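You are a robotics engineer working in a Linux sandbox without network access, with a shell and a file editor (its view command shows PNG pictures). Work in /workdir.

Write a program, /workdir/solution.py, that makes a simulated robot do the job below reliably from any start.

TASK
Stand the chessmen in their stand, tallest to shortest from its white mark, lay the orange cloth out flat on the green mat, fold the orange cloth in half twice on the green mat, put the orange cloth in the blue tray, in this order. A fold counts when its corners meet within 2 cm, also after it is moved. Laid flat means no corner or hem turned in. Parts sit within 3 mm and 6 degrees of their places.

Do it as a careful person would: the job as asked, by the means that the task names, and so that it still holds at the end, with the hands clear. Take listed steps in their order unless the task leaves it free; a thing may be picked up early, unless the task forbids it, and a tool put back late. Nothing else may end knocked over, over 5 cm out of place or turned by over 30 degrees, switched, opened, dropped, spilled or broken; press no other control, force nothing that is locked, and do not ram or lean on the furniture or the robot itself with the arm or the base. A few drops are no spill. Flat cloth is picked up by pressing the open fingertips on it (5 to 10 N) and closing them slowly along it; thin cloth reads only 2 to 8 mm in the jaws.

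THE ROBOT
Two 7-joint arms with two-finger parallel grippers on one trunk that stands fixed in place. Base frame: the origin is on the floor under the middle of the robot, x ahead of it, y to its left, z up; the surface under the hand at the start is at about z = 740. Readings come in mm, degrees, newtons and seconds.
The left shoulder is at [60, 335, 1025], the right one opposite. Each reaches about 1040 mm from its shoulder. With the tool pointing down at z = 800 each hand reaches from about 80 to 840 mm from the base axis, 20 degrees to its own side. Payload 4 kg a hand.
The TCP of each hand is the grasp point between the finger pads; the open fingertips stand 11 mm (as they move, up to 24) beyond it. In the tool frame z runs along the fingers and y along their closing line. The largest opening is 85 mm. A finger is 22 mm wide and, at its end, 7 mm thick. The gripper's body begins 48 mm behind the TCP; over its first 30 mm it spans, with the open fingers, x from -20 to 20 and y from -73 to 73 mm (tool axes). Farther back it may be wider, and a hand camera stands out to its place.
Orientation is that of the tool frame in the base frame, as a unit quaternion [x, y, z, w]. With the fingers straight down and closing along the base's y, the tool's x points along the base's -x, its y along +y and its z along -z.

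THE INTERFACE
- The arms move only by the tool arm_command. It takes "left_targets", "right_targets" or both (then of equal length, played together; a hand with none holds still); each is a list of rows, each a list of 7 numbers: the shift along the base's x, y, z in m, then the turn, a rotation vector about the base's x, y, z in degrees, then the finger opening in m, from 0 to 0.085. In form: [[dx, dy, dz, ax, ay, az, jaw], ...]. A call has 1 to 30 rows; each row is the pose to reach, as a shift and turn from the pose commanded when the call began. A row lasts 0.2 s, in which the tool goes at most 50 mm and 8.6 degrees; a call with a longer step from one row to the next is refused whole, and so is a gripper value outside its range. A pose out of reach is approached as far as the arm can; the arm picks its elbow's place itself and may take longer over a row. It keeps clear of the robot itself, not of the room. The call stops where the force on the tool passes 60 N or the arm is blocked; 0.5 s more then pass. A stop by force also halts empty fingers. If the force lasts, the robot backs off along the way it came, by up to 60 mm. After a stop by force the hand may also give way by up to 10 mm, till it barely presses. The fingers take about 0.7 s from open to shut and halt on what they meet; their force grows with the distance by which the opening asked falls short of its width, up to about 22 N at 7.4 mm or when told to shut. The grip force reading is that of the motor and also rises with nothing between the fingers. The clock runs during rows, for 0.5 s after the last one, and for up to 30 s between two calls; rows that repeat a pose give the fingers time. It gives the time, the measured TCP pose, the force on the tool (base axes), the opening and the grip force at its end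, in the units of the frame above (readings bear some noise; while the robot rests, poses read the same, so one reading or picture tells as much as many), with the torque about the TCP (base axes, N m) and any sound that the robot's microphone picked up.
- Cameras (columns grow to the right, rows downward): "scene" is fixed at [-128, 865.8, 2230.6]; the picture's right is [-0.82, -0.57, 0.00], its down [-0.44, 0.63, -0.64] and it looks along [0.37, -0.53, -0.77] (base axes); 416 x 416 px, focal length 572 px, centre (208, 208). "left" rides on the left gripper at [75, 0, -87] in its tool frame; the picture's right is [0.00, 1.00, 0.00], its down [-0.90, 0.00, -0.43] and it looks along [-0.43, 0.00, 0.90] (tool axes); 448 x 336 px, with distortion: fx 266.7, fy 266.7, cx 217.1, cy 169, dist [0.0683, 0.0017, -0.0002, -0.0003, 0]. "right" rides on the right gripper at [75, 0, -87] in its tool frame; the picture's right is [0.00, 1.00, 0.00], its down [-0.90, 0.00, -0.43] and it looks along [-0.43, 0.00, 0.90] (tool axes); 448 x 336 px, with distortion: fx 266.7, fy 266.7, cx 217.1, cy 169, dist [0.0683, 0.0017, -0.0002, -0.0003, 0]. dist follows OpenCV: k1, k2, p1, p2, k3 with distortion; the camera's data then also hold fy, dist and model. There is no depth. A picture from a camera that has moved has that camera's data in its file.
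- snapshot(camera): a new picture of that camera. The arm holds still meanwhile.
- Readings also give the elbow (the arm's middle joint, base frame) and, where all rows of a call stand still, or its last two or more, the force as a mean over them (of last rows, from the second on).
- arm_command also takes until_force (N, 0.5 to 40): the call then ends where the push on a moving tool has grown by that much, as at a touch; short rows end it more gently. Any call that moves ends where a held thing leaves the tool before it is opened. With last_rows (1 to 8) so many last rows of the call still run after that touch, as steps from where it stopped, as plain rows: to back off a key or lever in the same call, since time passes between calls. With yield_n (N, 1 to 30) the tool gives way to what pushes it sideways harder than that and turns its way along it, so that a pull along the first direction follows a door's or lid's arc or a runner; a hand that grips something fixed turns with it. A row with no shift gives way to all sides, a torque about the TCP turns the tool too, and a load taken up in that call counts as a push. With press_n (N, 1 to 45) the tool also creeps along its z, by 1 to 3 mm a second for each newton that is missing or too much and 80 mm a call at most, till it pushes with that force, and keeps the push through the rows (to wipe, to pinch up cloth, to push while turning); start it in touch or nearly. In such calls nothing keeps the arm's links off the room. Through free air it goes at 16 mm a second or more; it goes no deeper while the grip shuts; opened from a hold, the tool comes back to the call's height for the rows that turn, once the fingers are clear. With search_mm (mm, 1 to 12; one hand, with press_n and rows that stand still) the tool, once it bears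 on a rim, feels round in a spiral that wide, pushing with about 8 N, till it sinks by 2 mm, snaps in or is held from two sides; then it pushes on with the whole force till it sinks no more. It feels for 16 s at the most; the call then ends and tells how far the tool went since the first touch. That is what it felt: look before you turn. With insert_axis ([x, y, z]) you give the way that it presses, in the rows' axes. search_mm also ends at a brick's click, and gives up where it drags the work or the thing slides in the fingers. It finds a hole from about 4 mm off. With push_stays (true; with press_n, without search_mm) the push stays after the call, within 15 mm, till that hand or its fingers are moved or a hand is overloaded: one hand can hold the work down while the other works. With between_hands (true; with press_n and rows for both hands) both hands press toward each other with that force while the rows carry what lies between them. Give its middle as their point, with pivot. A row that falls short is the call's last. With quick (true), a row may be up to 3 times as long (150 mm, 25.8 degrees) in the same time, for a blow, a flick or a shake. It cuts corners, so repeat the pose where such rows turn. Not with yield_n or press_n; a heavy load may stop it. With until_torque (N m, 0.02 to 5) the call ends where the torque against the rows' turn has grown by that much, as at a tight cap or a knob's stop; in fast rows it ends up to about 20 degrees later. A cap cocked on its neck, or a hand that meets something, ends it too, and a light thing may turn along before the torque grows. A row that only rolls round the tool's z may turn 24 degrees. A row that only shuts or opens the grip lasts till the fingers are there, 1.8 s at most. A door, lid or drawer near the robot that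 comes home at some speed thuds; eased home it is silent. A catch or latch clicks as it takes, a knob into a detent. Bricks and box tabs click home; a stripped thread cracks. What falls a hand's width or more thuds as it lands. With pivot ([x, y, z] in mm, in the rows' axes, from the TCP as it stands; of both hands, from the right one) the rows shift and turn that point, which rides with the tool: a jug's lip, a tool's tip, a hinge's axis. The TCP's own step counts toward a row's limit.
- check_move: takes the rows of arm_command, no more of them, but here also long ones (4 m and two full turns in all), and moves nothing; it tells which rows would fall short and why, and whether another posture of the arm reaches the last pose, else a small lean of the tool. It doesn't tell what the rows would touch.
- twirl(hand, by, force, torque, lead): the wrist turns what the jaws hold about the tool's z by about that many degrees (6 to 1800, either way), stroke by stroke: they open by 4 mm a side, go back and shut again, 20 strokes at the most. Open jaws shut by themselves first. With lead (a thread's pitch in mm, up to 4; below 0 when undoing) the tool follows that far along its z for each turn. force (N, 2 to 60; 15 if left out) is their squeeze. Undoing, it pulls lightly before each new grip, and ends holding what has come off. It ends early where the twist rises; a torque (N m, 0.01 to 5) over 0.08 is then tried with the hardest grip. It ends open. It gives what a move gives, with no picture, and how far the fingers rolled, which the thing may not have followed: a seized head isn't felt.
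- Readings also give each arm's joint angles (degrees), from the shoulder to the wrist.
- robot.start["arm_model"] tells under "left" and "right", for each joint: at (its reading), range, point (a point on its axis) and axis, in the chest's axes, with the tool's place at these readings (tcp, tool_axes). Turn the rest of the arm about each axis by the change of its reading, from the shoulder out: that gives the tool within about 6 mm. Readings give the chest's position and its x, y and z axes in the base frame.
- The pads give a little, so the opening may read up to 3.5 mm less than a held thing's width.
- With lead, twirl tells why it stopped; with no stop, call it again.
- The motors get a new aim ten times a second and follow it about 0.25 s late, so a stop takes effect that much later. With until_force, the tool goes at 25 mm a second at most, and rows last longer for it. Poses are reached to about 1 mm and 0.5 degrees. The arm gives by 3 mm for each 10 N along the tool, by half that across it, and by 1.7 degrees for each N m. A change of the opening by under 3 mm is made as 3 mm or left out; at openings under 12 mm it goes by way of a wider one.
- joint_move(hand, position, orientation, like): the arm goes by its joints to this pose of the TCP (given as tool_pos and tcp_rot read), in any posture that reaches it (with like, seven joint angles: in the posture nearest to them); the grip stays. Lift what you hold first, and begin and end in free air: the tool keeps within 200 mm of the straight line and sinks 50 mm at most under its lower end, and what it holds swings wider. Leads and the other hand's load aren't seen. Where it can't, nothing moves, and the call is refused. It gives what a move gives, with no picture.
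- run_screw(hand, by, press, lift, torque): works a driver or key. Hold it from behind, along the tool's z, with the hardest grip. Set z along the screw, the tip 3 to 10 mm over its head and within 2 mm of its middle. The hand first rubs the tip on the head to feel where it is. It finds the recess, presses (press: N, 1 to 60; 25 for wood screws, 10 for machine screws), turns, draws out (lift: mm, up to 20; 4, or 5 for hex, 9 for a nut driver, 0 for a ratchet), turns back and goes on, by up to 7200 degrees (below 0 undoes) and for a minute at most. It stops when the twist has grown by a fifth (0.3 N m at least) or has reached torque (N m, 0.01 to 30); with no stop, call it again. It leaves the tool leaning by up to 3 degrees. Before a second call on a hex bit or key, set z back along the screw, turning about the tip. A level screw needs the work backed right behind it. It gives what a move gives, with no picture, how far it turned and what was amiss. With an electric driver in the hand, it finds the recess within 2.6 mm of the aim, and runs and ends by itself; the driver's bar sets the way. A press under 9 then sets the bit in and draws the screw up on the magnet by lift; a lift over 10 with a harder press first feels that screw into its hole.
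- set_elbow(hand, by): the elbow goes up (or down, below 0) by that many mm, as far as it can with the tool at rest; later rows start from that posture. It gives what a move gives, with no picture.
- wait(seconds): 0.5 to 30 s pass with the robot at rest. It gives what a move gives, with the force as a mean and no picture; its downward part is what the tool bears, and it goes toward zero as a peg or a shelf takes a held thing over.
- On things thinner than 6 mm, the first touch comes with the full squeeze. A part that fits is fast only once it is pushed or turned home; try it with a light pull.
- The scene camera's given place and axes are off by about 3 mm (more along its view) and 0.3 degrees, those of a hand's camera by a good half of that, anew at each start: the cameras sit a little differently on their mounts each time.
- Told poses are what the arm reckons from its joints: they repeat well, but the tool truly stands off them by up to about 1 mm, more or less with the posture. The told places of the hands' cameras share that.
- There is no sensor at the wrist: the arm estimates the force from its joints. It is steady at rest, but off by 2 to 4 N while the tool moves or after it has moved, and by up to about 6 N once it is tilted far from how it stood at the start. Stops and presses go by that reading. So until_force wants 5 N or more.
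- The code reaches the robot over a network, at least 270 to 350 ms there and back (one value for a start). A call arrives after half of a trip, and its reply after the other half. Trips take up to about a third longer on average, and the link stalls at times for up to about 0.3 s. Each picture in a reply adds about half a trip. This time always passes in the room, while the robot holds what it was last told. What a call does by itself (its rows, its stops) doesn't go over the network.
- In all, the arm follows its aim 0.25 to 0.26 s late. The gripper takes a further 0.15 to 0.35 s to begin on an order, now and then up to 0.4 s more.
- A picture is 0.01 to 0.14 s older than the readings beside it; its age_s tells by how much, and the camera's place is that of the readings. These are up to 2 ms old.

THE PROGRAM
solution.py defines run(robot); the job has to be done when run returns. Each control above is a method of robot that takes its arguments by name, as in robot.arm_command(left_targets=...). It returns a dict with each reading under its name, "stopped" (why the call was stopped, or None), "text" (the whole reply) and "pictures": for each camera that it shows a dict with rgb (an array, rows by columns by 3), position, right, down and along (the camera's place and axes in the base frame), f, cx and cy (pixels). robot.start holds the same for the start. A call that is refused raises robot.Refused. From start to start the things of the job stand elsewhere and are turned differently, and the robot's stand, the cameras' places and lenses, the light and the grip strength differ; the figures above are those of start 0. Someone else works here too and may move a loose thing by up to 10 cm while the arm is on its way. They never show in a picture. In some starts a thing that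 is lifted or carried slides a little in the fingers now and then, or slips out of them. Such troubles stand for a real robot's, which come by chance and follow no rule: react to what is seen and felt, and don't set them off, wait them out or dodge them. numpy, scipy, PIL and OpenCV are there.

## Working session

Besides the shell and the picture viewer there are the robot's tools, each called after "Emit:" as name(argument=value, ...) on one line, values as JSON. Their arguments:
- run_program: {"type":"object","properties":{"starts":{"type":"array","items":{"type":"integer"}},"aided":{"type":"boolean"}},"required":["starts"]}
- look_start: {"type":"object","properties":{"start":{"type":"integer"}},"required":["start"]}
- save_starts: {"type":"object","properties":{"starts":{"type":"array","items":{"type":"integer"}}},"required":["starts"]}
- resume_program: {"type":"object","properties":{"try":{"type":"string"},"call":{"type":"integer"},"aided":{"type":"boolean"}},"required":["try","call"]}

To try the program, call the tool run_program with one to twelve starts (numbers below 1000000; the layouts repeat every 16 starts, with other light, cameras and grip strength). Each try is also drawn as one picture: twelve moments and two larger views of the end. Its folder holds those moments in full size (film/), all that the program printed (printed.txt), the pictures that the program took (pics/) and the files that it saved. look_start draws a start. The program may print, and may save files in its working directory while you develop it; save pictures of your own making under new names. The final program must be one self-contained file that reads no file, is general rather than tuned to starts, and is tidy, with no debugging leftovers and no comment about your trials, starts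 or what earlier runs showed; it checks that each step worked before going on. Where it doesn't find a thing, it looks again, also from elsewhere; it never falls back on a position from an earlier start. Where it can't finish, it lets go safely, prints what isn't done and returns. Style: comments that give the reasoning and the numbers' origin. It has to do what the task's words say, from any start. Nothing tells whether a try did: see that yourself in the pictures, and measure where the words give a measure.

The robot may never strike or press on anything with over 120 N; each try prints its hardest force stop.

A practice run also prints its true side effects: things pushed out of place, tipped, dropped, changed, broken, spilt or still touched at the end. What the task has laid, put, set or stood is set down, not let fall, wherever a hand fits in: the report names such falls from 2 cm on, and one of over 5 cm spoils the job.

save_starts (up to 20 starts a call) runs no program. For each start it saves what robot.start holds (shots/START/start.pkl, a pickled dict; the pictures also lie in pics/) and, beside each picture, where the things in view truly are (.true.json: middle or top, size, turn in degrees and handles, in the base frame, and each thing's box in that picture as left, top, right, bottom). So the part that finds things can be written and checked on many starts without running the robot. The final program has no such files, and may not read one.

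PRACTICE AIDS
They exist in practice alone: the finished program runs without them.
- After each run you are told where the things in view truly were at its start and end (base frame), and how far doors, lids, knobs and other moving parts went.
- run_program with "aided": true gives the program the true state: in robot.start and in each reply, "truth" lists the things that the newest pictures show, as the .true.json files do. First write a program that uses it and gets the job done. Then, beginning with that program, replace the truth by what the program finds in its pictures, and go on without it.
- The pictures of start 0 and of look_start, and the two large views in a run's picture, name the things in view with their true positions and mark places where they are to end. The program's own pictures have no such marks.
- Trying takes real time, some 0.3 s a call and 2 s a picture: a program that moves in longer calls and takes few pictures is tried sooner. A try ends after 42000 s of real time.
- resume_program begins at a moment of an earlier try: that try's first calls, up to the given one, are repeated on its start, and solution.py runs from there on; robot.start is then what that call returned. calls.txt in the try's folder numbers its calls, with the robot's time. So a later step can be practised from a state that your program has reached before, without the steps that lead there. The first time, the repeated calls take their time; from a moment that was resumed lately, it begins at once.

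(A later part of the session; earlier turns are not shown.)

```bash
cd /workdir && cat dev/parts/10_motion.py dev/parts/70_cloth_moves.py
```

```text
import math

import cv2
import numpy as np
from scipy import ndimage, optimize
from scipy.spatial.transform import Rotation

HANDS = ("left", "right")
SIDE = {"left": 1, "right": -1}             # sign of y on a hand's own side
OTHER = {"left": "right", "right": "left"}

# ---- The robot, from its description (mm, degrees, newtons)
SHOULDER = {"left": np.array([60.0, 335.0, 1025.0]), "right": np.array([60.0, -335.0, 1025.0])}
UPPER_ARM, FOREARM, WRIST_TO_TCP = 420.0, 315.0, 310.0      # lengths in the arm model
NEAREST, REACH = 258.0, 726.0               # shoulder to wrist, a little short of the elbow's two ends
CAMERA_AT = np.array([75.0, 0.0, -87.0])    # a hand's camera in its tool frame
CAMERA_AXES = np.array([[0.0, 1.0, 0.0], [-0.903, 0.0, -0.43], [-0.43, 0.0, 0.903]]).T    # its right, down, along
DOWN = np.diag([-1.0, 1.0, -1.0])           # fingers down, camera toward the robot: yaw 0
OPEN = 85.0
TABLE = 740.0
WORK_AREA = ((200.0, -640.0), (960.0, 620.0))               # what the hands reach of the table


class GiveUp(Exception):
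    """A step can't be finished; the text says what isn't done."""


def unit(v):
    v = np.asarray(v, float)
    return v / max(np.linalg.norm(v), 1e-9)


def norm(v):
    return float(np.linalg.norm(v))


def heading(v):
    return math.degrees(math.atan2(v[1], v[0]))


def toward(degrees):
    return np.array([math.cos(math.radians(degrees)), math.sin(math.radians(degrees))])


def across(v):
    """v turned a quarter to the left."""
    return np.array([-v[1], v[0]])


def wrap(degrees, period=360.0):
    return (degrees + period / 2) % period - period / 2


def tip_length(jaw):
    """How far the fingertips stand beyond the TCP: they swing on an arc from 11 mm (open) to 24."""
    return 24.0 - 60.0 + math.sqrt(60.0 ** 2 - (jaw / 2 - 5.0) ** 2)


class Pose:
    """A hand's place, yaw (not wrapped), lean (the way the wrist leans, in degrees) and opening."""

    def __init__(self, p, yaw, lean=(0.0, 0.0), jaw=OPEN):
        self.p, self.yaw = np.array(p, float), float(yaw)
        self.lean, self.jaw = np.array(lean, float), float(jaw)

    def but(self, p=None, yaw=None, lean=None, jaw=None, by=(0.0, 0.0, 0.0)):
        return Pose((self.p if p is None else np.array(p, float)) + by, self.yaw if yaw is None else yaw,
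                    self.lean if lean is None else lean, self.jaw if jaw is None else jaw)

    @property
    def axes(self):
        tip = Rotation.from_rotvec([-self.lean[1], self.lean[0], 0.0], degrees=True)
        return (tip * Rotation.from_euler("z", self.yaw, degrees=True)).as_matrix() @ DOWN

    @property
    def wrist(self):
        return self.p - self.axes[:, 2] * WRIST_TO_TCP

    @property
    def tips(self):
        """The point between the fingertips, at the height of their lowest edge (a finger is 22 mm wide)."""
        axes = self.axes
        drop = 11.0 * abs(axes[2, 0]) + self.jaw / 2 * abs(axes[2, 1])
        return self.p + axes[:, 2] * tip_length(self.jaw) - [0.0, 0.0, drop]

    def with_tips(self, xy, z):
        return self.but(by=np.array([xy[0], xy[1], z]) - self.tips)


def yaw_range(hand, xy):
    """The last joint is at its end when the camera points back along the forearm: keep 12 degrees off that.
    The elbow stands outward, which turns the forearm inward by 10 degrees or more."""
    forearm = heading(np.asarray(xy[:2]) - SHOULDER[hand][:2]) - 10.0 * SIDE[hand]
    return (forearm + 12.0, forearm + 320.0) if hand == "left" else (forearm - 320.0, forearm - 12.0)


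def yaws_closing_along(hand, xy, line):
    """The one or two yaws within the last joint's range at which the fingers close along that line."""
    low, high = yaw_range(hand, xy)
    first = low + (heading(line) - 90.0 - low) % 180.0
    return [yaw for yaw in (first, first + 180.0) if yaw <= high]


def strain(hand, pose):
    """Above 0 where a pose is out of reach (mm), or bends the wrist too far back (5 to the degree)."""
    arm = pose.wrist - SHOULDER[hand]
    length = norm(arm)
    cosine = (length ** 2 + FOREARM ** 2 - UPPER_ARM ** 2) / (2 * length * FOREARM)
    # The forearm lies below the line to the wrist by up to that angle; by half of it with the elbow outward.
    rise = math.asin(arm[2] / length) - 0.5 * math.acos(np.clip(cosine, -1.0, 1.0))
    forearm = np.append(unit(arm[:2]) * math.cos(rise), math.sin(rise))
    bend = math.degrees(math.acos(np.clip(forearm @ pose.axes[:, 2], -1.0, 1.0)))
    return max(length - REACH, NEAREST - length, 5.0 * (bend - 110.0))


def in_reach(hand, pose, level_jaws=False, most=60):
    """The pose, leaned toward the shoulder (or away, if too near) as the reach needs; the fingertips keep their place.
    With level_jaws it leans only about the closing line, so that both fingers still touch a top."""
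    way = unit((SHOULDER[hand] - pose.p)[:2]) * (1.0 if norm(pose.wrist - SHOULDER[hand]) > NEAREST else -1.0)
    if level_jaws:
        side = toward(pose.yaw)
        way = side if side @ way > 0 else -side
    tips, tried = pose.tips, []
    for angle in range(0, most + 1):
        leaned = pose.but(lean=pose.lean + way * angle).with_tips(tips[:2], tips[2])
        if strain(hand, leaned) <= 0:
            return leaned
        tried.append(leaned)
    return min(tried, key=lambda leaned: strain(hand, leaned))


class Arms:
    """Moves the hands along waypoints and keeps the newest readings."""

    def __init__(self, robot):
        self.robot = robot
        self.read = dict(robot.start)
        self.jaw = {hand: OPEN if self.width(hand) > 80 else self.width(hand) for hand in HANDS}

    def note(self, reply):
        self.read.update(reply)
        return reply["stopped"]

    def width(self, hand):
        return self.read[hand + "_width"]

    def force(self, hand):
        return np.array(self.read[hand + "_wrist_force"])

    def pose(self, hand):
        axes = Rotation.from_quat(self.read[hand + "_tcp_rot"]).as_matrix()
        up = -axes[:, 2]
        lean = unit(up[:2]) * math.degrees(math.acos(np.clip(up[2], -1.0, 1.0)))
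        level = Pose((0, 0, 0), 0.0, lean).axes.T @ axes
        yaw = -heading(level[:2, 0])
        # The last joint reads 180 where the camera points back along the forearm: that unwraps the yaw.
        forearm = heading(np.array(self.read[hand + "_tool_pos"]) - self.read[hand + "_elbow"])
        rough = forearm + SIDE[hand] * (180.0 - self.read[hand + "_joint angles"][6])
        return Pose(self.read[hand + "_tool_pos"], rough + wrap(yaw - rough), lean, self.jaw[hand])

    def spaced(self, ways, step, turn):
        """{hand: [poses]} from where the hands are through those waypoints, at most step mm and turn degrees apart."""
        poses = {hand: [self.pose(hand)] for hand in ways}
        for goals in zip(*ways.values()):
            pairs = [(poses[hand][-1], goal) for hand, goal in zip(ways, goals)]
            count = max(math.ceil(max(norm(b.p - a.p) / step, 1e-6,
                                      math.hypot(b.yaw - a.yaw, norm(b.lean - a.lean)) / turn)) for a, b in pairs)
            for hand, (a, b) in zip(ways, pairs):
                poses[hand] += [Pose(a.p + (b.p - a.p) * f, a.yaw + (b.yaw - a.yaw) * f,
                                     a.lean + (b.lean - a.lean) * f, b.jaw) for f in np.arange(1, count + 1) / count]
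        return poses

    def follow(self, ways, step=45.0, rest=0, **options):
        """Plays {hand: [waypoints]} together, and rests for some rows. Gives why it was stopped, or None."""
        poses = self.spaced({hand: way + way[-1:] * rest for hand, way in ways.items()}, step, 7.5)
        # 22 rows turn by less than half a turn, so that a row's rotation vector is never ambiguous.
        for first in range(1, len(next(iter(poses.values()))), 22):
            # A hand that has fallen short in the call before gets extra rows.
            stopped = self.play(self.spaced({hand: way[first:first + 22] for hand, way in poses.items()}, 49.0, 8.0),
                                **options)
            if stopped:
                return stopped
        return None

    def play(self, ways, **options):
        """One call, a row to each pose after the first, which stands for the pose that is commanded now."""
        return self.command({hand: [[*pose.p - way[0].p,
                                     *Rotation.from_matrix(pose.axes @ way[0].axes.T).as_rotvec(degrees=True), pose.jaw]
                                    for pose in way[1:]] for hand, way in ways.items()}, **options)

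    def move(self, hand, *way, **options):
        return self.follow({hand: list(way)}, **options)

    def shift(self, steps, **options):
        """Plain rows {hand: [(dx, dy, dz, opening)]} in mm from the commanded pose, which keeps a push up."""
        return self.command({hand: [[x, y, z, 0.0, 0.0, 0.0, jaw] for x, y, z, jaw in way]
                             for hand, way in steps.items()}, **options)

    def command(self, rows, **options):
        """Sends {hand: rows in mm and degrees}. A refusal counts as a stop."""
        targets = {hand + "_targets": (np.array(way) / (1000, 1000, 1000, 1, 1, 1, 1000)).tolist()
                   for hand, way in rows.items()}
        try:
            reply = self.robot.arm_command(**targets, **options)
        except self.robot.Refused as error:
            LOG("REFUSED", error)
            return str(error)
        self.jaw.update({hand: way[-1][-1] for hand, way in rows.items()})
        return self.note(reply)


# ---- Handling the cloth

TRAY_SIZE, TRAY_RIM = 200.0, TABLE + 25.0


def hand_points(pose):
    """Points on a hand's gripper, wrist and camera, for the other hand to keep clear of."""
    half, tip = pose.jaw / 2, tip_length(pose.jaw)
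    rings = [(11, half + 8, tip), (20, half + 45, tip - 60), (38, 73, tip - 100), (50, 50, tip - 130), (50, 50, tip - 220)]
    points = [(x * u, y * v, z) for x, y, z in rings for u in (-1, 0, 1) for v in (-1, 0, 1)]
    points += [(x, y, z) for x in (60, 100) for y in (-35, 0, 35) for z in (-70, -130)]
    return pose.p + np.array(points) @ pose.axes.T


class ClothWork:
    """The looks and moves that the three cloth steps share."""
    PINCH_JAW = 50.0
    ANY_WAY = {turn: abs(turn) / 90.0 for turn in range(-165, 181, 15)}
    HOVER = 95.0                            # fingertips over the mat: clear of a heap and of the chessmen

    def __init__(self, station, fixed):
        self.at, self.fixed = station, fixed            # fixed: points of the stand, the chessmen and the leaflet
        self.tray, self.farthest = None, 0.0            # farthest: the largest x at which cloth has lain

    # -- Looking

    def scan(self, hand, low, high):
        """Maps that part of the table in strips, each seen from near enough for the stripe to show."""
        low, high, pictures = np.array(low), np.array(high), []
        counts = np.ceil((high - low) / (155.0, 430.0))
        xs, ys = [a + (b - a) * (np.arange(count) + 0.5) / count for a, b, count in zip(low, high, counts)]
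        now = self.at.pose(hand)
        if now.tips[2] < MAT_TOP + self.HOVER:
            self.go({hand: [in_reach(hand, now.with_tips(now.tips[:2], MAT_TOP + self.HOVER))]})
        for x in sorted(xs, key=lambda x: x * np.sign(xs.mean() - now.p[0])):
            for y in ys:
                pose = Pose((x + 10.0, y, MAT_TOP + 200.0), np.clip(0.0, *yaw_range(hand, (x, y))))
                while strain(hand, pose) > 0 and pose.p[0] > x - 90.0:       # the view reaches on between the fingers
                    pose = pose.but(by=(-10.0, 0.0, 0.0))
                self.go({hand: [in_reach(hand, pose)]}, rest=1)
                pictures.append(self.at.look(hand))
        cloth = ClothMap(pictures, low - 40.0, high + 40.0)
        MAP(self, cloth, "scan", pictures)
        if cloth.openness < 0.05:
            raise LookAgain("the cloth isn't there")
        self.farthest = max(self.farthest, cloth.points[:, 0].max())
        return cloth

    def find_cloth(self, turn):
        """Finds the cloth and the tray in wide views, and maps the cloth from close by."""
        self.at.go_home("left")
        pictures = self.at.survey("right", turn)
        self.tray = find_flat(pictures, blue, TRAY_RIM - 5.0, TRAY_SIZE) or self.tray
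        grid = Grid(*WORK_AREA, 6.0)
        found = grid.xy[largest(grid.mean(pictures, orange, MAT_TOP + 10.0) > 0.4)]
        if len(found) * grid.step ** 2 < 0.1 * CLOTH_SIDE ** 2:
            raise LookAgain("the cloth isn't in view")
        return self.scan("right", found.min(axis=0) - 15.0, found.max(axis=0) + 15.0)

    def scan_mat(self):
        """Maps the mat. The hand on its side reaches farthest over it."""
        middle = self.at.mat.middle
        hand = "left" if middle[1] > 0 else "right"
        self.at.go_home(OTHER[hand])
        cloth = self.scan(hand, middle - 205.0, middle + 205.0)
        if cloth.cut_off:
            raise LookAgain("the cloth isn't all on the mat")
        return cloth

    # -- Moving

    def go(self, ways, **options):
        stopped = self.at.follow(ways, **options)
        STATE(self, "go", *ways)
        if stopped:
            raise LookAgain(stopped)

    def carry(self, ways, **options):
        """Moves hands that hold the cloth. So light a thing can leave the fingers without a stop."""
        self.go(ways, **options)
        if not all(self.holds(hand) for hand in ways):
            raise LookAgain("the cloth isn't in the fingers")

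    def obstacles(self, other):
        points = [self.fixed, hand_points(other)]
        if self.tray is not None:
            rim = np.linspace(-0.5, 0.5, 15) * TRAY_SIZE
            points.append(self.tray.out([point for a in rim for b in rim[[0, -1]]
                                         for point in ((a, b, TRAY_RIM), (b, a, TRAY_RIM))]))
        # Beyond the cloth and the mat, the room isn't known to be free.
        limit = max(self.farthest, self.at.mat.middle[0] + MAT_SIZE) + 5.0
        points.append(np.moveaxis(np.mgrid[limit:limit + 1, -700:700:30, TABLE:TABLE + 200:30], 0, -1).reshape(-1, 3))
        return np.concatenate(points)

    def is_free(self, xy):
        """Whether the table is known to be bare around that place."""
        points = self.obstacles(self.at.home("left"))
        return self.at.mat.within(xy)[0] > -MAT_SIZE / 2 - 20.0 and np.linalg.norm(points[:, :2] - xy, axis=1).min() > 35.0

    def plan_touch(self, hand, xy, camera_way, jaw, turns, other=None, lean=(0.0, 0.0)):
        """A pose with both fingertips on that place, the camera about that way, and how awkward it is.
        turns: {degrees by which the hand may be turned from that: what that costs}."""
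        low, high = yaw_range(hand, xy)
        obstacles, plans = self.obstacles(other or self.at.pose(OTHER[hand])), [(None, math.inf)]
        obstacles = obstacles[np.linalg.norm(obstacles[:, :2] - xy, axis=1) < 260.0]
        for turn, cost in turns.items():
            yaw = low + (heading(camera_way) - 180.0 + turn - low) % 360.0
            if yaw <= high and cost < min(cost for _, cost in plans):
                pose = Pose((0, 0, 0), yaw, lean, jaw).with_tips(xy, self.at.ground(xy))
                pose = in_reach(hand, pose, True, 35)
                tight = 10.0 - min(clearance(pose, obstacles), clearance(pose.but(by=UP * 60.0), obstacles))
                plans.append((pose, cost + norm(pose.lean) / 10.0 + max(strain(hand, pose), 0.0) + max(tight, 0.0)))
        return min(plans, key=lambda plan: plan[1])

    def plan_hem_hold(self, hand, place, inward, camera_way, lean, other):
        """As plan_touch, for a ridge along the hem: one finger stands 10 mm outside it, the other 40 mm inside."""
        along = across(inward) * np.sign(across(inward) @ camera_way)
        pose, cost = self.plan_touch(hand, place + inward * 15.0, along, self.PINCH_JAW, {0: 0.0}, other, -along * lean)
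        outer, inner = self.at.ground(place + np.outer((-14.0, 44.0), inward))
        return pose, cost + (1.0 if outer < inner else 6.0 if outer > inner else 0.0)     # the mat's edge is a step

    def hover(self, poses):
        ways = {}
        for hand, pose in poses.items():
            now = self.at.pose(hand)
            ways[hand] = [in_reach(hand, now.with_tips(now.tips[:2], max(now.tips[2], MAT_TOP + self.HOVER))),
                          in_reach(hand, pose.with_tips(pose.tips[:2], MAT_TOP + self.HOVER))]
        self.go(ways, rest=1)

    def press(self, poses, force):
        """Sets the fingertips on the cloth."""
        self.go({hand: [pose.but(by=UP * 2.5)] for hand, pose in poses.items()}, step=18.0)
        self.at.shift({hand: [(0, 0, 0, pose.jaw)] * 3 for hand, pose in poses.items()}, press_n=force)
        STATE(self, "press", *poses)

    def pinch(self, poses):
        """Shuts the pressed fingers step by step, which gathers a ridge of the top layer, and lifts that a little.
        The last step is long, as the jaws reopen for one under 12 mm. Quite flat cloth may not buckle the first time,
        and a single layer (1 mm) in the jaws is a mere tip, which won't bear the cloth."""
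        for _ in range(3):
            self.press(poses, 7.0)
            self.at.shift({hand: [(0, 0, 0, jaw) for jaw in (40.0, 28.0, 14.0, 0.0, 0.0, 0.0)] for hand in poses},
                          press_n=7.0)
            STATE(self, "pinch", *poses)
            self.at.shift({hand: [(0, 0, z, 0.0) for z in (3.0, 3.0, 8.0, 16.0, 28.0)] for hand in poses})
            STATE(self, "lifted", *poses)
            poses = {hand: pose for hand, pose in poses.items() if self.at.width(hand) < 1.4}
            if not poses:
                return
            LOG("MISSED", list(poses))
            self.go({hand: [pose.but(by=UP * 30.0)] for hand, pose in poses.items()}, rest=3)
        raise LookAgain("the fingers took no cloth")

    def holds(self, hand):
        return self.at.jaw[hand] == 0.0 and self.at.width(hand) > 1.0

    def rise(self, *hands):
        poses = {hand: self.at.pose(hand) for hand in hands}
        self.go({hand: [in_reach(hand, pose.with_tips(pose.tips[:2], max(pose.tips[2], MAT_TOP + self.HOVER)))]
                 for hand, pose in poses.items()})

    def slide(self, hand, place, shift=np.zeros(2)):
        """Presses the top layer down there and draws it along: the pads grip it better than what lies under it.
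        The hand turns as little as there is room for."""
        pose, cost = self.plan_touch(hand, place, toward(self.at.pose(hand).yaw + 180.0), 14.0, self.ANY_WAY)
        LOG("slide", hand, place, shift, cost)
        if cost > 15.0:
            raise LookAgain("there is no room for the hand")
        self.hover({hand: pose})
        self.press({hand: pose}, 4.0)
        count = max(math.ceil(norm(shift) / 5.0), 1)
        self.at.shift({hand: [(*shift * min(row / count, 1.0), 0.0, 14.0) for row in range(1, count + 3)]}, press_n=4.0)
        STATE(self, "drawn", hand)
        self.rise(hand)

    def steady_tray(self, cloth):
        """Holds the tray down with the left hand where the cloth touches its rim: a hem that is caught under
        so light a thing would take it along."""
        if self.tray is None or not 60.0 < abs(self.tray.within(cloth.points)).max(axis=1).min() < TRAY_SIZE / 2 + 15.0:
            return
        pose, cost = self.plan_touch("left", self.tray.middle, toward(-90.0), 14.0, self.ANY_WAY)
        LOG("steady tray", pose.lean, cost)
        if cost < 15.0:
            self.hover({"left": pose})
            self.press({"left": pose.but(by=UP * 4.0)}, 10.0)          # its floor is 4 mm thick

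    def let_go(self, way, on=45.0):
        """Opens the hands while they go on that way: the ridges fall forward and unfold, clear of the rear fingers."""
        hands = [hand for hand in HANDS if self.at.jaw[hand] == 0.0]
        self.at.shift({hand: [(*way * 20.0, 0.0, 45.0)] * 2 + [(*way * on, z, 45.0) for z in (10.0, 30.0, 60.0, 90.0)]
                       for hand in hands})
        STATE(self, "let go", *hands)

    def carrying(self, hand, xy, height, yaw, lean=(0.0, 0.0)):
        """The shut hand with its fingertips so high over the mat."""
        pose = Pose((0, 0, 0), np.clip(yaw, *yaw_range(hand, xy)), lean, 0.0)
        return in_reach(hand, pose.with_tips(xy, MAT_TOP + height))

    def put_down(self):
        """Lays on the mat what a hand still holds, and lets go."""
        for hand in HANDS:
            if self.holds(hand):
                now, xy = self.at.pose(hand), self.at.mat.out((60.0, 60.0 * SIDE[hand]))
                if now.tips[2] > MAT_TOP + 50.0:
                    self.at.move(hand, self.carrying(hand, xy, 30.0, now.yaw))
            self.at.shift({hand: [(0, 0, 0, self.PINCH_JAW)] * 3})
            self.at.go_home(hand)


class Curtain:
    """The cloth between both hands. turn is the way from the right hand to the left one; both lean outward."""

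    def __init__(self, work, lean):
        self.work, self.at, self.lean = work, work.at, lean
        self.middle, self.span, self.turn = self.measure()
        # The ridges in the fingers are to run along the line between the hands.
        self.twists = {hand: 180.0 * round((self.at.pose(hand).yaw - self.turn) / 180.0) for hand in HANDS}

    def measure(self):
        left, right = (self.at.pose(hand).tips[:2] for hand in HANDS)
        return (left + right) / 2, norm(left - right), 90.0 + wrap(heading(left - right) - 90.0)

    def ways(self, stations):
        """stations: (middle, height of the fingertips, turn)"""
        return {hand: [self.work.carrying(hand, middle + SIDE[hand] * toward(turn) * self.span / 2, height,
                                          turn + self.twists[hand], SIDE[hand] * toward(turn) * self.lean)
                       for middle, height, turn in stations] for hand in HANDS}

    def carry(self, stations, **options):
        self.work.carry(self.ways(stations), **options)

    def hang(self, middle, turn, widest):
        """Lifts the cloth clear of the mat before it goes far, and moves the hands apart till it is taut."""
        self.carry([(self.middle + (middle - self.middle) * part, height, self.turn + (turn - self.turn) * part)
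                    for part, height in ((0.0, 90.0), (0.15, 200.0), (0.6, CLOTH_SIDE), (1.0, CLOTH_SIDE))], rest=2)
        self.span = max(widest, self.span + 4.0)
        taut = self.at.follow(self.ways([(middle, CLOTH_SIDE, turn)]), step=2.5, until_force=6.0)
        STATE(self.work, "taut", *HANDS)
        self.span = self.measure()[1] - (3.0 if taut else 0.0)
```

```bash
cd /workdir && cat dev/parts/60_cloth_sight.py dev/parts/dbg2.py dev/parts/run.py dev/parts/r2.py dev/parts/r3.py
```

```text
# ---- Seeing the cloth

CLOTH_SIDE = 295.0
HEM = 6.0                                   # from an edge to the middle of the dark stripe along it
SURE = 0.6                                  # a corner's least score: creases that cross reach about half


class Corner:
    """A corner's tip, the ways of its two hems, how surely it is a corner, and whether nothing lies under it."""

    def __init__(self, tip, hems, score, free):
        self.tip, self.hems, self.score, self.free = tip, hems, score, free
        self.inward = unit(hems[0] + hems[1])

    def inside(self, depth):
        return self.tip + self.inward * depth


class ClothMap:
    """The cloth and its hem stripe from above, in cells of 1 mm, each from the picture that sees it best."""

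    def __init__(self, pictures, low, high, z=MAT_TOP + 2.0):
        self.grid = Grid(low, high, 1.0)
        points = self.grid.at(z)
        layers = [picture.sample(points, picture.rgb, picture.free) for picture in pictures]
        merits = np.array([(free > 0.99) / np.linalg.norm(points - picture.position, axis=-1)
                           for picture, (_, free) in zip(pictures, layers)])
        self.seen = merits.max(axis=0) > 0
        rgb = np.take_along_axis(np.array([rgb for rgb, _ in layers]), merits.argmax(axis=0)[None, ..., None], 0)[0]
        rgb = cv2.GaussianBlur(rgb * self.seen[..., None], (0, 0), 0.9)
        self.rgb = rgb
        self.cloth = ndimage.binary_opening((orange(rgb) > 0.5) & self.seen, iterations=2)
        self.cloth &= largest(ndimage.binary_dilation(self.cloth, iterations=6))
        self.stripe = self.find_stripe(rgb)
        # The way the stripe runs, as a complex number of twice its angle, so that forward and back agree.
        slope = ndimage.gaussian_filter(self.stripe, 1.0, (1, 0)) + 1j * ndimage.gaussian_filter(self.stripe, 1.0, (0, 1))
        self.course = -ndimage.gaussian_filter(slope ** 2, 1.8) / (ndimage.gaussian_filter(abs(slope) ** 2, 1.8) + 1e-4)

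    def find_stripe(self, rgb):
        """The stripe is a thin dip in green, of which cloth, mat and table have about as much. So is a crease, but
        that lies in a broad red glow, and is hardly redder than its sides. How much redder the stripe looks goes
        with the camera's sharpness."""
        disc = cv2.getStructuringElement(cv2.MORPH_ELLIPSE, (9, 9))
        red, green_part = np.log(rgb[..., 0] + 10.0), np.log(rgb[..., 1] + 10.0)
        dip = cv2.morphologyEx(green_part, cv2.MORPH_BLACKHAT, disc)
        hue = cv2.morphologyEx(green_part - red, cv2.MORPH_CLOSE, disc)
        glow, redder = np.median(hue[self.cloth]) - hue if self.cloth.any() else hue, hue - (green_part - red)
        lines = ramp(dip, 0.06, 0.2) * (1.0 - ramp(glow, 0.05, 0.14)) * ndimage.binary_erosion(self.cloth)
        usual = np.percentile(redder[lines > 0.8], 70) if (lines > 0.8).any() else 0.0
        return lines * ramp(redder / max(usual, 0.09), 0.25, 0.55)

    def read(self, image, xy):
        """That map's values at those places; 0 off the map."""
        cells = np.round(np.moveaxis(np.asarray(xy) - self.grid.low, -1, 0))
        return ndimage.map_coordinates(np.float32(image), cells.reshape(2, -1), order=0).reshape(cells.shape[1:])

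    @property
    def points(self):
        return self.grid.xy[self.cloth]

    @property
    def openness(self):
        return self.cloth.sum() / CLOTH_SIDE ** 2

    @property
    def cut_off(self):
        return (self.cloth & ~ndimage.binary_erosion(self.seen, iterations=4)).any()

    def along_stripe(self, xy, ways):
        """How much the stripe shows at those places, or 1 mm beside them, and runs those ways."""
        doubled = (ways[..., 0] + 1j * ways[..., 1]) ** 2
        agreement = self.read(self.course.real, xy) * doubled.real + self.read(self.course.imag, xy) * doubled.imag
        return self.read(cv2.dilate(np.float32(self.stripe), np.ones((3, 3))), xy) * ramp(agreement, 0.3, 0.7)

    def corners(self):
        """Places from which the stripe runs on in two ways about square to each other, and in no other."""
        places = self.grid.xy[ndimage.binary_dilation(self.stripe > 0.4)]
        if not len(places):
            return []
        ways = np.array([toward(angle) for angle in range(0, 360, 10)])[:, None]
        rays = self.along_stripe(places[:, None, None] + ways * np.arange(5.0, 26.0, 2.0)[:, None], ways)
        arms = np.minimum(rays[..., :5].mean(axis=-1), rays[..., 5:].mean(axis=-1))
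        behind = np.roll(rays[..., 1:5].mean(axis=-1), 18, axis=1)
        scores = np.array([(np.minimum(arms, np.roll(arms, -steps, 1)) - np.maximum(behind, np.roll(behind, -steps, 1)))
                           * (1.0 - 0.03 * (steps - 8.5) ** 2) for steps in range(6, 12)]).transpose(1, 0, 2)
        best, found = scores.max(axis=(1, 2)), []
        while best.max() > 0.3:
            # The scores have a flat top: take its middle.
            near = np.linalg.norm(places - places[np.argmax(best)], axis=1) < 10.0
            index, steps, first = np.nonzero(scores[near] > 0.93 * best.max())
            vertex = places[near][index].mean(axis=0)
            hems = [unit(ways[turn % 36, 0].sum(axis=0)) for turn in (first, first + steps + 6)]
            outer = [not self.read(self.cloth, vertex + np.outer((6, 12, 18), hem) + side * across(hem) * 12.0).any()
                     for hem, side in zip(hems, (-1, 1))]
            # A hem that is folded over bends like a corner, but has its flap on one outer side.
            tip = vertex - unit(hems[0] + hems[1]) * HEM * math.sqrt(2)
            found.append(Corner(tip, hems, best.max() * (0.75, 0.5, 1.0)[sum(outer)], all(outer)))
            best[near] = 0.0
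        return sorted(found, key=lambda corner: -corner.score)

    def outermost(self, inward):
        """The tip that sticks out most against that way; the map rounds it off by 2 mm."""
        depths = self.points @ inward
        return self.points[depths < depths.min() + 1.5].mean(axis=0) - inward * 2.0

    def top_corner(self, corner, within):
        """The top one's tip, of the corners that lie on each other about there.
        The stripes of lower layers can only show outside the top one's, so its stripes meet farthest in."""
        places = self.grid.xy[ndimage.binary_dilation(self.stripe > 0.4)]
        places = places[np.linalg.norm(places - corner.inside(15.0), axis=1) < within]
        ways = np.array([[[toward(heading(hem) + turn)] for turn in range(-30, 31, 6)] for hem in corner.hems])
        rays = self.along_stripe(places[:, None, None, None] + ways * np.arange(5.0, 30.0, 2.0)[:, None], ways)
        arms = np.minimum(rays[..., :6].mean(axis=-1), rays[..., 6:].mean(axis=-1)).max(axis=-1)
        met = places[arms.min(axis=-1) > SURE]
        if not len(met):
            raise LookAgain("the top layer's corner doesn't show")
        vertex = met[np.linalg.norm(met - met[np.argmax(met @ corner.inward)], axis=1) < 7.0].mean(axis=0)
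        return vertex - corner.inward * HEM * math.sqrt(2)


class Outline:
    """The cloth's rim, a point to each mm with the cloth on its left, and where it is a hem rather than a fold."""
    HOLD = 22.0                             # from a corner to where a hem is held: a finger's width

    def __init__(self, cloth):
        self.cloth = cloth
        rims, _ = cv2.findContours(np.uint8(cloth.cloth), cv2.RETR_EXTERNAL, cv2.CHAIN_APPROX_NONE)
        rim = ndimage.gaussian_filter1d(cloth.grid.place(max(rims, key=len)[:, 0, ::-1]), 2.0, axis=0, mode="wrap")
        run = np.cumsum(np.linalg.norm(rim - np.roll(rim, 1, axis=0), axis=1))
        self.points = np.column_stack([np.interp(np.arange(run[-1]), run, part, period=run[-1]) for part in rim.T])
        ways = ndimage.gaussian_filter1d(self.points, 5.0, axis=0, order=1, mode="wrap")
        self.ways = ways / (np.linalg.norm(ways, axis=1, keepdims=True) + 1e-9)
        self.inward = self.ways[:, ::-1] * (-1.0, 1.0)
        self.corners = sorted((corner for corner in cloth.corners() if corner.free and corner.score > SURE),
                              key=lambda corner: heading(corner.tip - self.points.mean(axis=0)) % 360.0)
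        self.to_corner = np.min([np.full(len(ways), np.inf)] + [np.linalg.norm(self.points - corner.tip, axis=1)
                                                                for corner in self.corners], axis=0)
        inside = self.points[:, None] + self.inward[:, None] * np.arange(2.0, 2 * HEM)[:, None]
        striped = cloth.along_stripe(inside, self.ways[:, None]).max(axis=1) > 0.3
        self.hem = ndimage.median_filter(striped | (self.to_corner < 16.0), 15, mode="wrap")

    @property
    def tips(self):
        return np.array([corner.tip for corner in self.corners])

    @property
    def sides(self):
        return np.linalg.norm(np.roll(self.tips, -1, axis=0) - self.tips, axis=1)

    def foothold(self, xy, margin):
        """The place nearest to xy that lies on the cloth, that far from its rim, or as far as it gets."""
        depth = ndimage.distance_transform_edt(self.cloth.cloth)
        inner = self.cloth.grid.xy[depth >= min(margin, depth.max())]
        return inner[np.argmin(np.linalg.norm(inner - xy, axis=1))]

    def stretches(self, shortest):
        """(first point, last point, merit) for two hands to hold one hem by, the best one of each hem."""
        straight = (np.roll(self.ways, 5, axis=0) * np.roll(self.ways, -5, axis=0)).sum(axis=1) > 0.8
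        holds = np.flatnonzero(ndimage.minimum_filter1d(self.hem & straight, 27, mode="wrap"))[::2]
        if not len(holds):
            return []
        # A stripe where the inner finger will stand is that of a second layer, which would be pinched along.
        under_finger = [self.points[holds] + self.inward[holds] * depth + self.ways[holds] * beside
                        for depth in range(16, 48, 2) for beside in (-6, 0, 6)]
        worth = (25.0 * (self.to_corner[holds] < self.HOLD + 10.0)
                 - 40.0 * ramp(self.cloth.read(self.cloth.stripe, under_finger).sum(axis=0), 1.5, 4.0))
        chords = self.points[holds][None] - self.points[holds][:, None]
        spans, runs = np.linalg.norm(chords, axis=-1) + 1e-6, (holds[None] - holds[:, None]) % len(self.hem)
        along = np.minimum((chords * self.ways[holds][None]).sum(axis=-1),
                           (chords * self.ways[holds][:, None]).sum(axis=-1)) / spans
        gaps = np.cumsum(np.tile(~self.hem, 2))
        merits = spans + worth[None] + worth[:, None] - 0.8 * (gaps[holds[:, None] + runs] - gaps[holds[:, None]])
        merits[(spans < shortest) | (spans > CLOTH_SIDE - 25.0) | (runs > 1.15 * spans) | (along < 0.8)] = -np.inf
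        found = []
        while merits.max() > 0:
            first, last = np.unravel_index(np.argmax(merits), merits.shape)
            found.append((holds[first], holds[last], merits[first, last]))
            merits[chords @ unit(chords[first, last]) > 0.7 * spans] = -np.inf
        return found


class Folded:
    """A folded cloth from above. Its frame is that of the rectangle round it, the first axis nearest to turn."""

    def __init__(self, cloth, turn):
        middle, _, angle = cv2.minAreaRect(np.float32(cloth.points))
        self.cloth, self.frame = cloth, Frame(middle, turn + wrap(angle - turn, 90.0))
        self.size = np.ptp(self.frame.within(cloth.points), axis=0)

    def corner(self, x, y):
        """The outline's corner that way (each 1 or -1)."""
        hems = [-x * toward(self.frame.turn), -y * across(toward(self.frame.turn))]
        return Corner(self.cloth.outermost(unit(sum(hems))), hems, 1.0, True)

    def gap(self, x, y):
        """How far the top layer's corner that way lies from the outermost of the corners under it."""
        corner = self.corner(x, y)
        return norm(self.cloth.top_corner(corner, 40.0) - corner.tip)

    def lies_on(self, colour):
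        """Whether that colour shows all round it."""
        away = ndimage.distance_transform_edt(~self.cloth.cloth)
        LOG("lies on", (colour(self.cloth.rgb[(away > 4.0) & (away < 7.0)]) > 0.3).mean())
        return (colour(self.cloth.rgb[(away > 4.0) & (away < 7.0)]) > 0.3).mean() > 0.85

    def is_plain(self, size):
        """Whether it is a full rectangle of about that size (the creases bulge by 6 mm), with no hem lying across it."""
        cloth, depth = self.cloth, ndimage.distance_transform_edt(self.cloth.cloth)
        course = cloth.course * np.exp(-2j * math.radians(self.frame.turn))
        astray = (cloth.stripe > 0.5) & ((depth > 40.0) | (depth > 14.0) & (abs(course.imag) > 0.85 * abs(course.real)))
        LOG("plain", self.size, cloth.cloth.sum() / self.size.prod(), astray.sum())
        return abs(self.size - 6.0 - size).max() < 20.0 and cloth.cloth.sum() > 0.88 * self.size.prod() and astray.sum() < 90

import re,pickle
np.set_printoptions(precision=1,suppress=True,linewidth=250)
LOGF=open('log.txt','w')
def fmt(v):
    if isinstance(v,(float,np.floating)): return '%.2f'%v
    if isinstance(v,(list,tuple)): return '['+' '.join(fmt(x) for x in v)+']'
    return re.sub(r'\s+',' ',str(v)).replace('[ ','[')
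def LOG(*a): print(*[fmt(x) for x in a],file=LOGF,flush=True)
def NOTES(r):
    for l in r['text'].split('\n'):
        if not l.startswith(('left_','right_','chest','clock','taken')) and 'joints allow' not in l and 'as much as was asked' not in l: LOG('    >',l[:200])
def TRUE(a,tag,name,*v):
    r=a.read; h='left'
    t=[(np.array(x['centre']),x['tilt'] if 'brass' in x['name'] else x['yaw']) for x in r.get('truth',[]) if ('brass' in x['name'] and name in x['name']) or 'stand' in x['name']]
    LOG(tag,name,'t%.0f'%r['clock'],np.array(r[h+'_tool_pos']),'w%s'%r[h+'_width'],*v,'|',t)
    NOTES(r)
def TCLOTH(a):
    t=[x for x in a.read.get('truth',[]) if 'cloth' in x['name']]
    return t[0] if t else None
def STATE(w,tag,*hands):
    r=w.at.read; c=TCLOTH(w.at)
    LOG('  ',tag,'t%.0f'%r['clock'],*[x for h in hands for x in (h[0],np.array(r[h+'_tool_pos']).round().astype(int),'y%.0f l%.0f'%(w.at.pose(h).yaw,norm(w.at.pose(h).lean)),'F',np.array(r[h+'_wrist_force']),'w%s'%r[h+'_width'])])
    NOTES(r)
NMAP=[0]
def MAP(w,m,tag,pictures=None):
    c=TCLOTH(w.at); cs=m.corners(); NMAP[0]+=1
    a=np.ascontiguousarray(m.rgb.copy())
    px=lambda p:tuple(int(round(v)) for v in (np.array(p[:2])-m.grid.low)[::-1])
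    for k in cs:
        if k.score>0.3:
            for h in k.hems: cv2.line(a,px(k.tip),px(k.tip+h*22),(0,255,0) if k.free else (0,255,255),1)
            cv2.putText(a,'%.2f'%k.score,px(k.tip+[-4,4]),0,0.45,(255,255,255),1)
    T=np.array(c['own_corners']) if c else None
    for t in (T if c else []): cv2.circle(a,px(t),4,(255,0,255),1)
    cv2.putText(a,'%d %s t%.0f o%.2f'%(NMAP[0],tag,w.at.read['clock'],m.openness),(3,a.shape[0]-6),0,0.5,(255,255,0),1)
    cv2.imwrite('map_%03d_%s.jpg'%(NMAP[0],tag),np.clip(a,0,255).astype(np.uint8)[...,::-1],[1,90])
    if pictures: pickle.dump(dict(pics=[dict(p.__dict__,rgb=np.float16(p.rgb),soft=None,brass=None,free=np.uint8(p.free)) for p in pictures],low=m.grid.low,shape=m.cloth.shape,truth=c,mat=w.at.mat.middle),open('map_%03d_%s.pkl'%(NMAP[0],tag),'wb'))
    LOG('MAP',NMAP[0],tag,'t%.0f'%w.at.read['clock'],'open',m.openness,[(k.tip.round().astype(int),k.score,'F' if k.free else '', ('e%.0f'%np.linalg.norm(T[:,:2]-k.tip,axis=1).min()) if c else '') for k in cs[:5]],'|',c and (T.round().astype(int),c['top_z'],c['lies_open']))
def TC(a,ref=None):
    c=TCLOTH(a)
    if not c: return None
    T=np.array(c['own_corners']); D=np.linalg.norm(T[:,None,:2]-T[None,:,:2],axis=-1)
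    return (T.round().astype(int),"top",c["top_z"],"max",D.max(),"pairs",np.sort(D,1)[:,1].max())+(((T-T[np.argmin(T[:,2])]).round().astype(int),) if D.max()<60 else ())
def setup(robot):
    at=Station(robot); at.gains={h:np.array([1.15,1.2,1.25]) for h in HANDS}
    at.shoot('scene'); T=at.read['truth']
    get=lambda n,k:[t for t in T if n in t['name'] and k in t]
    mat=get('green mat','top')[0]['top'][:2]
    at.mat=Frame(mat,0.0); at.leaflet=Frame((mat[0]+178,mat[1]+300),0.0)
    pts=[leaflet_points(at.leaflet)]
    for t in get('stand','centre'):
        pts.append(Frame(t['centre'][:2],t['yaw']).out(np.moveaxis(np.mgrid[-130:131:10,-26:27:13,760:761],0,-1).reshape(-1,3)))
    for t in get('brass','centre'):
        pts.append(np.array([[t['centre'][0]+a,t['centre'][1]+b,z] for a in(-10,10) for b in(-10,10) for z in np.arange(760,2*t['centre'][2]-752,10)]))
    w=ClothWork(at,np.concatenate([p for p in pts if len(p)]))
    tr=get('tray','centre'); w.tray=Frame(tr[0]['centre'][:2],wrap(tr[0]['yaw'],90.0)) if tr else Frame((mat[0]-60,mat[1]-340),0.0)
    LOG('setup',mat,w.tray.middle,w.tray.turn,len(w.fixed))
    at.go_home('left')
    at.move('right',in_reach('right',Pose((mat[0]-80,mat[1]-120,1040),0,jaw=at.jaw['right'])))
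    at.gains={h:white_balance([at.shoot('right')]) for h in HANDS}
    return at,w
def TT(w,tag,hand=None):
    at=w.at; hand=hand or min(HANDS,key=lambda h:at.pose(h).p[2])
    at.shoot(hand); c=TCLOTH(at)
    if c is None: at.shoot('scene')
    LOG(tag,'c%d'%CALLS(at),at.width('left'),at.width('right'),TC(at))
def CALLS(at): return round(at.read['clock'])
def run(robot):
    at=Station(robot)
    at.get_bearings()
    chess=Chess(at)
    try: chess.run(); print('chess',at.read['clock'])
    except GiveUp as e: print(e)
    w=ClothWork(at,chess.obstacles())
    class Stop(Exception): pass
    old=w.scan
    def scan(*a):
        m=old(*a)
        if at.read['clock']>LIMIT: raise Stop
        return m
    w.scan=scan
    f=Folding(w)
    try:
        for _ in range(4):
            flat=Spreading(w).run(); print('flat',at.read['clock']); LOG('FLAT')
            try:
                f.pack(f.twice(f.once(flat))); print('DONE',at.read['clock']); break
            except LookAgain as why:
                print(why,at.read['clock']); LOG('FOLD FAILED',why); w.put_down()
                if ONCE: break
    except Stop: print('time')
    at.go_home(*HANDS)
LIMIT,ONCE=1700,False
def run(robot):
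    at,w=setup(robot); f=Folding(w)
    flat=Outline(w.scan_mat())
    try: f.pack(f.twice(f.once(flat))); print('DONE')
    except LookAgain as why: print(why); LOG('FAILED',why)
def run(robot):
    at,w=setup(robot); f=Folding(w)
    half=f.look_at(Frame(at.mat.out((-40.0,-7.0)),0.0))
    try:
        p=f.twice(half); C=p.corner(1,-1); yaw=f.scoop(C)
        h0=heading(-C.inward); c=at.pose('right').tips[:2]+C.inward*100
        def st(h,r=115): return w.carrying('right',c+toward(h)*r,40.0,yaw+h-h0,toward(h)*30)
        w.carry({'right':[st(h0,140)]},step=10.0); c=c+toward(h0)*25
        for k,step in enumerate((20.0,6.0,6.0)):
            w.carry({'right':[st(h0-30*k-a) for a in (10,20,30)]},step=step,rest=1); at.shoot('right')
            T=np.array(TCLOTH(at)['own_corners'])[:,:2].mean(axis=0); t=at.pose('right').tips[:2]
            LOG('PIVOT',h0-30*k-30,heading(t-T),norm(t-T),T,TC(at)[3:])
    except LookAgain as why: print(why); LOG('FAILED',why)
```

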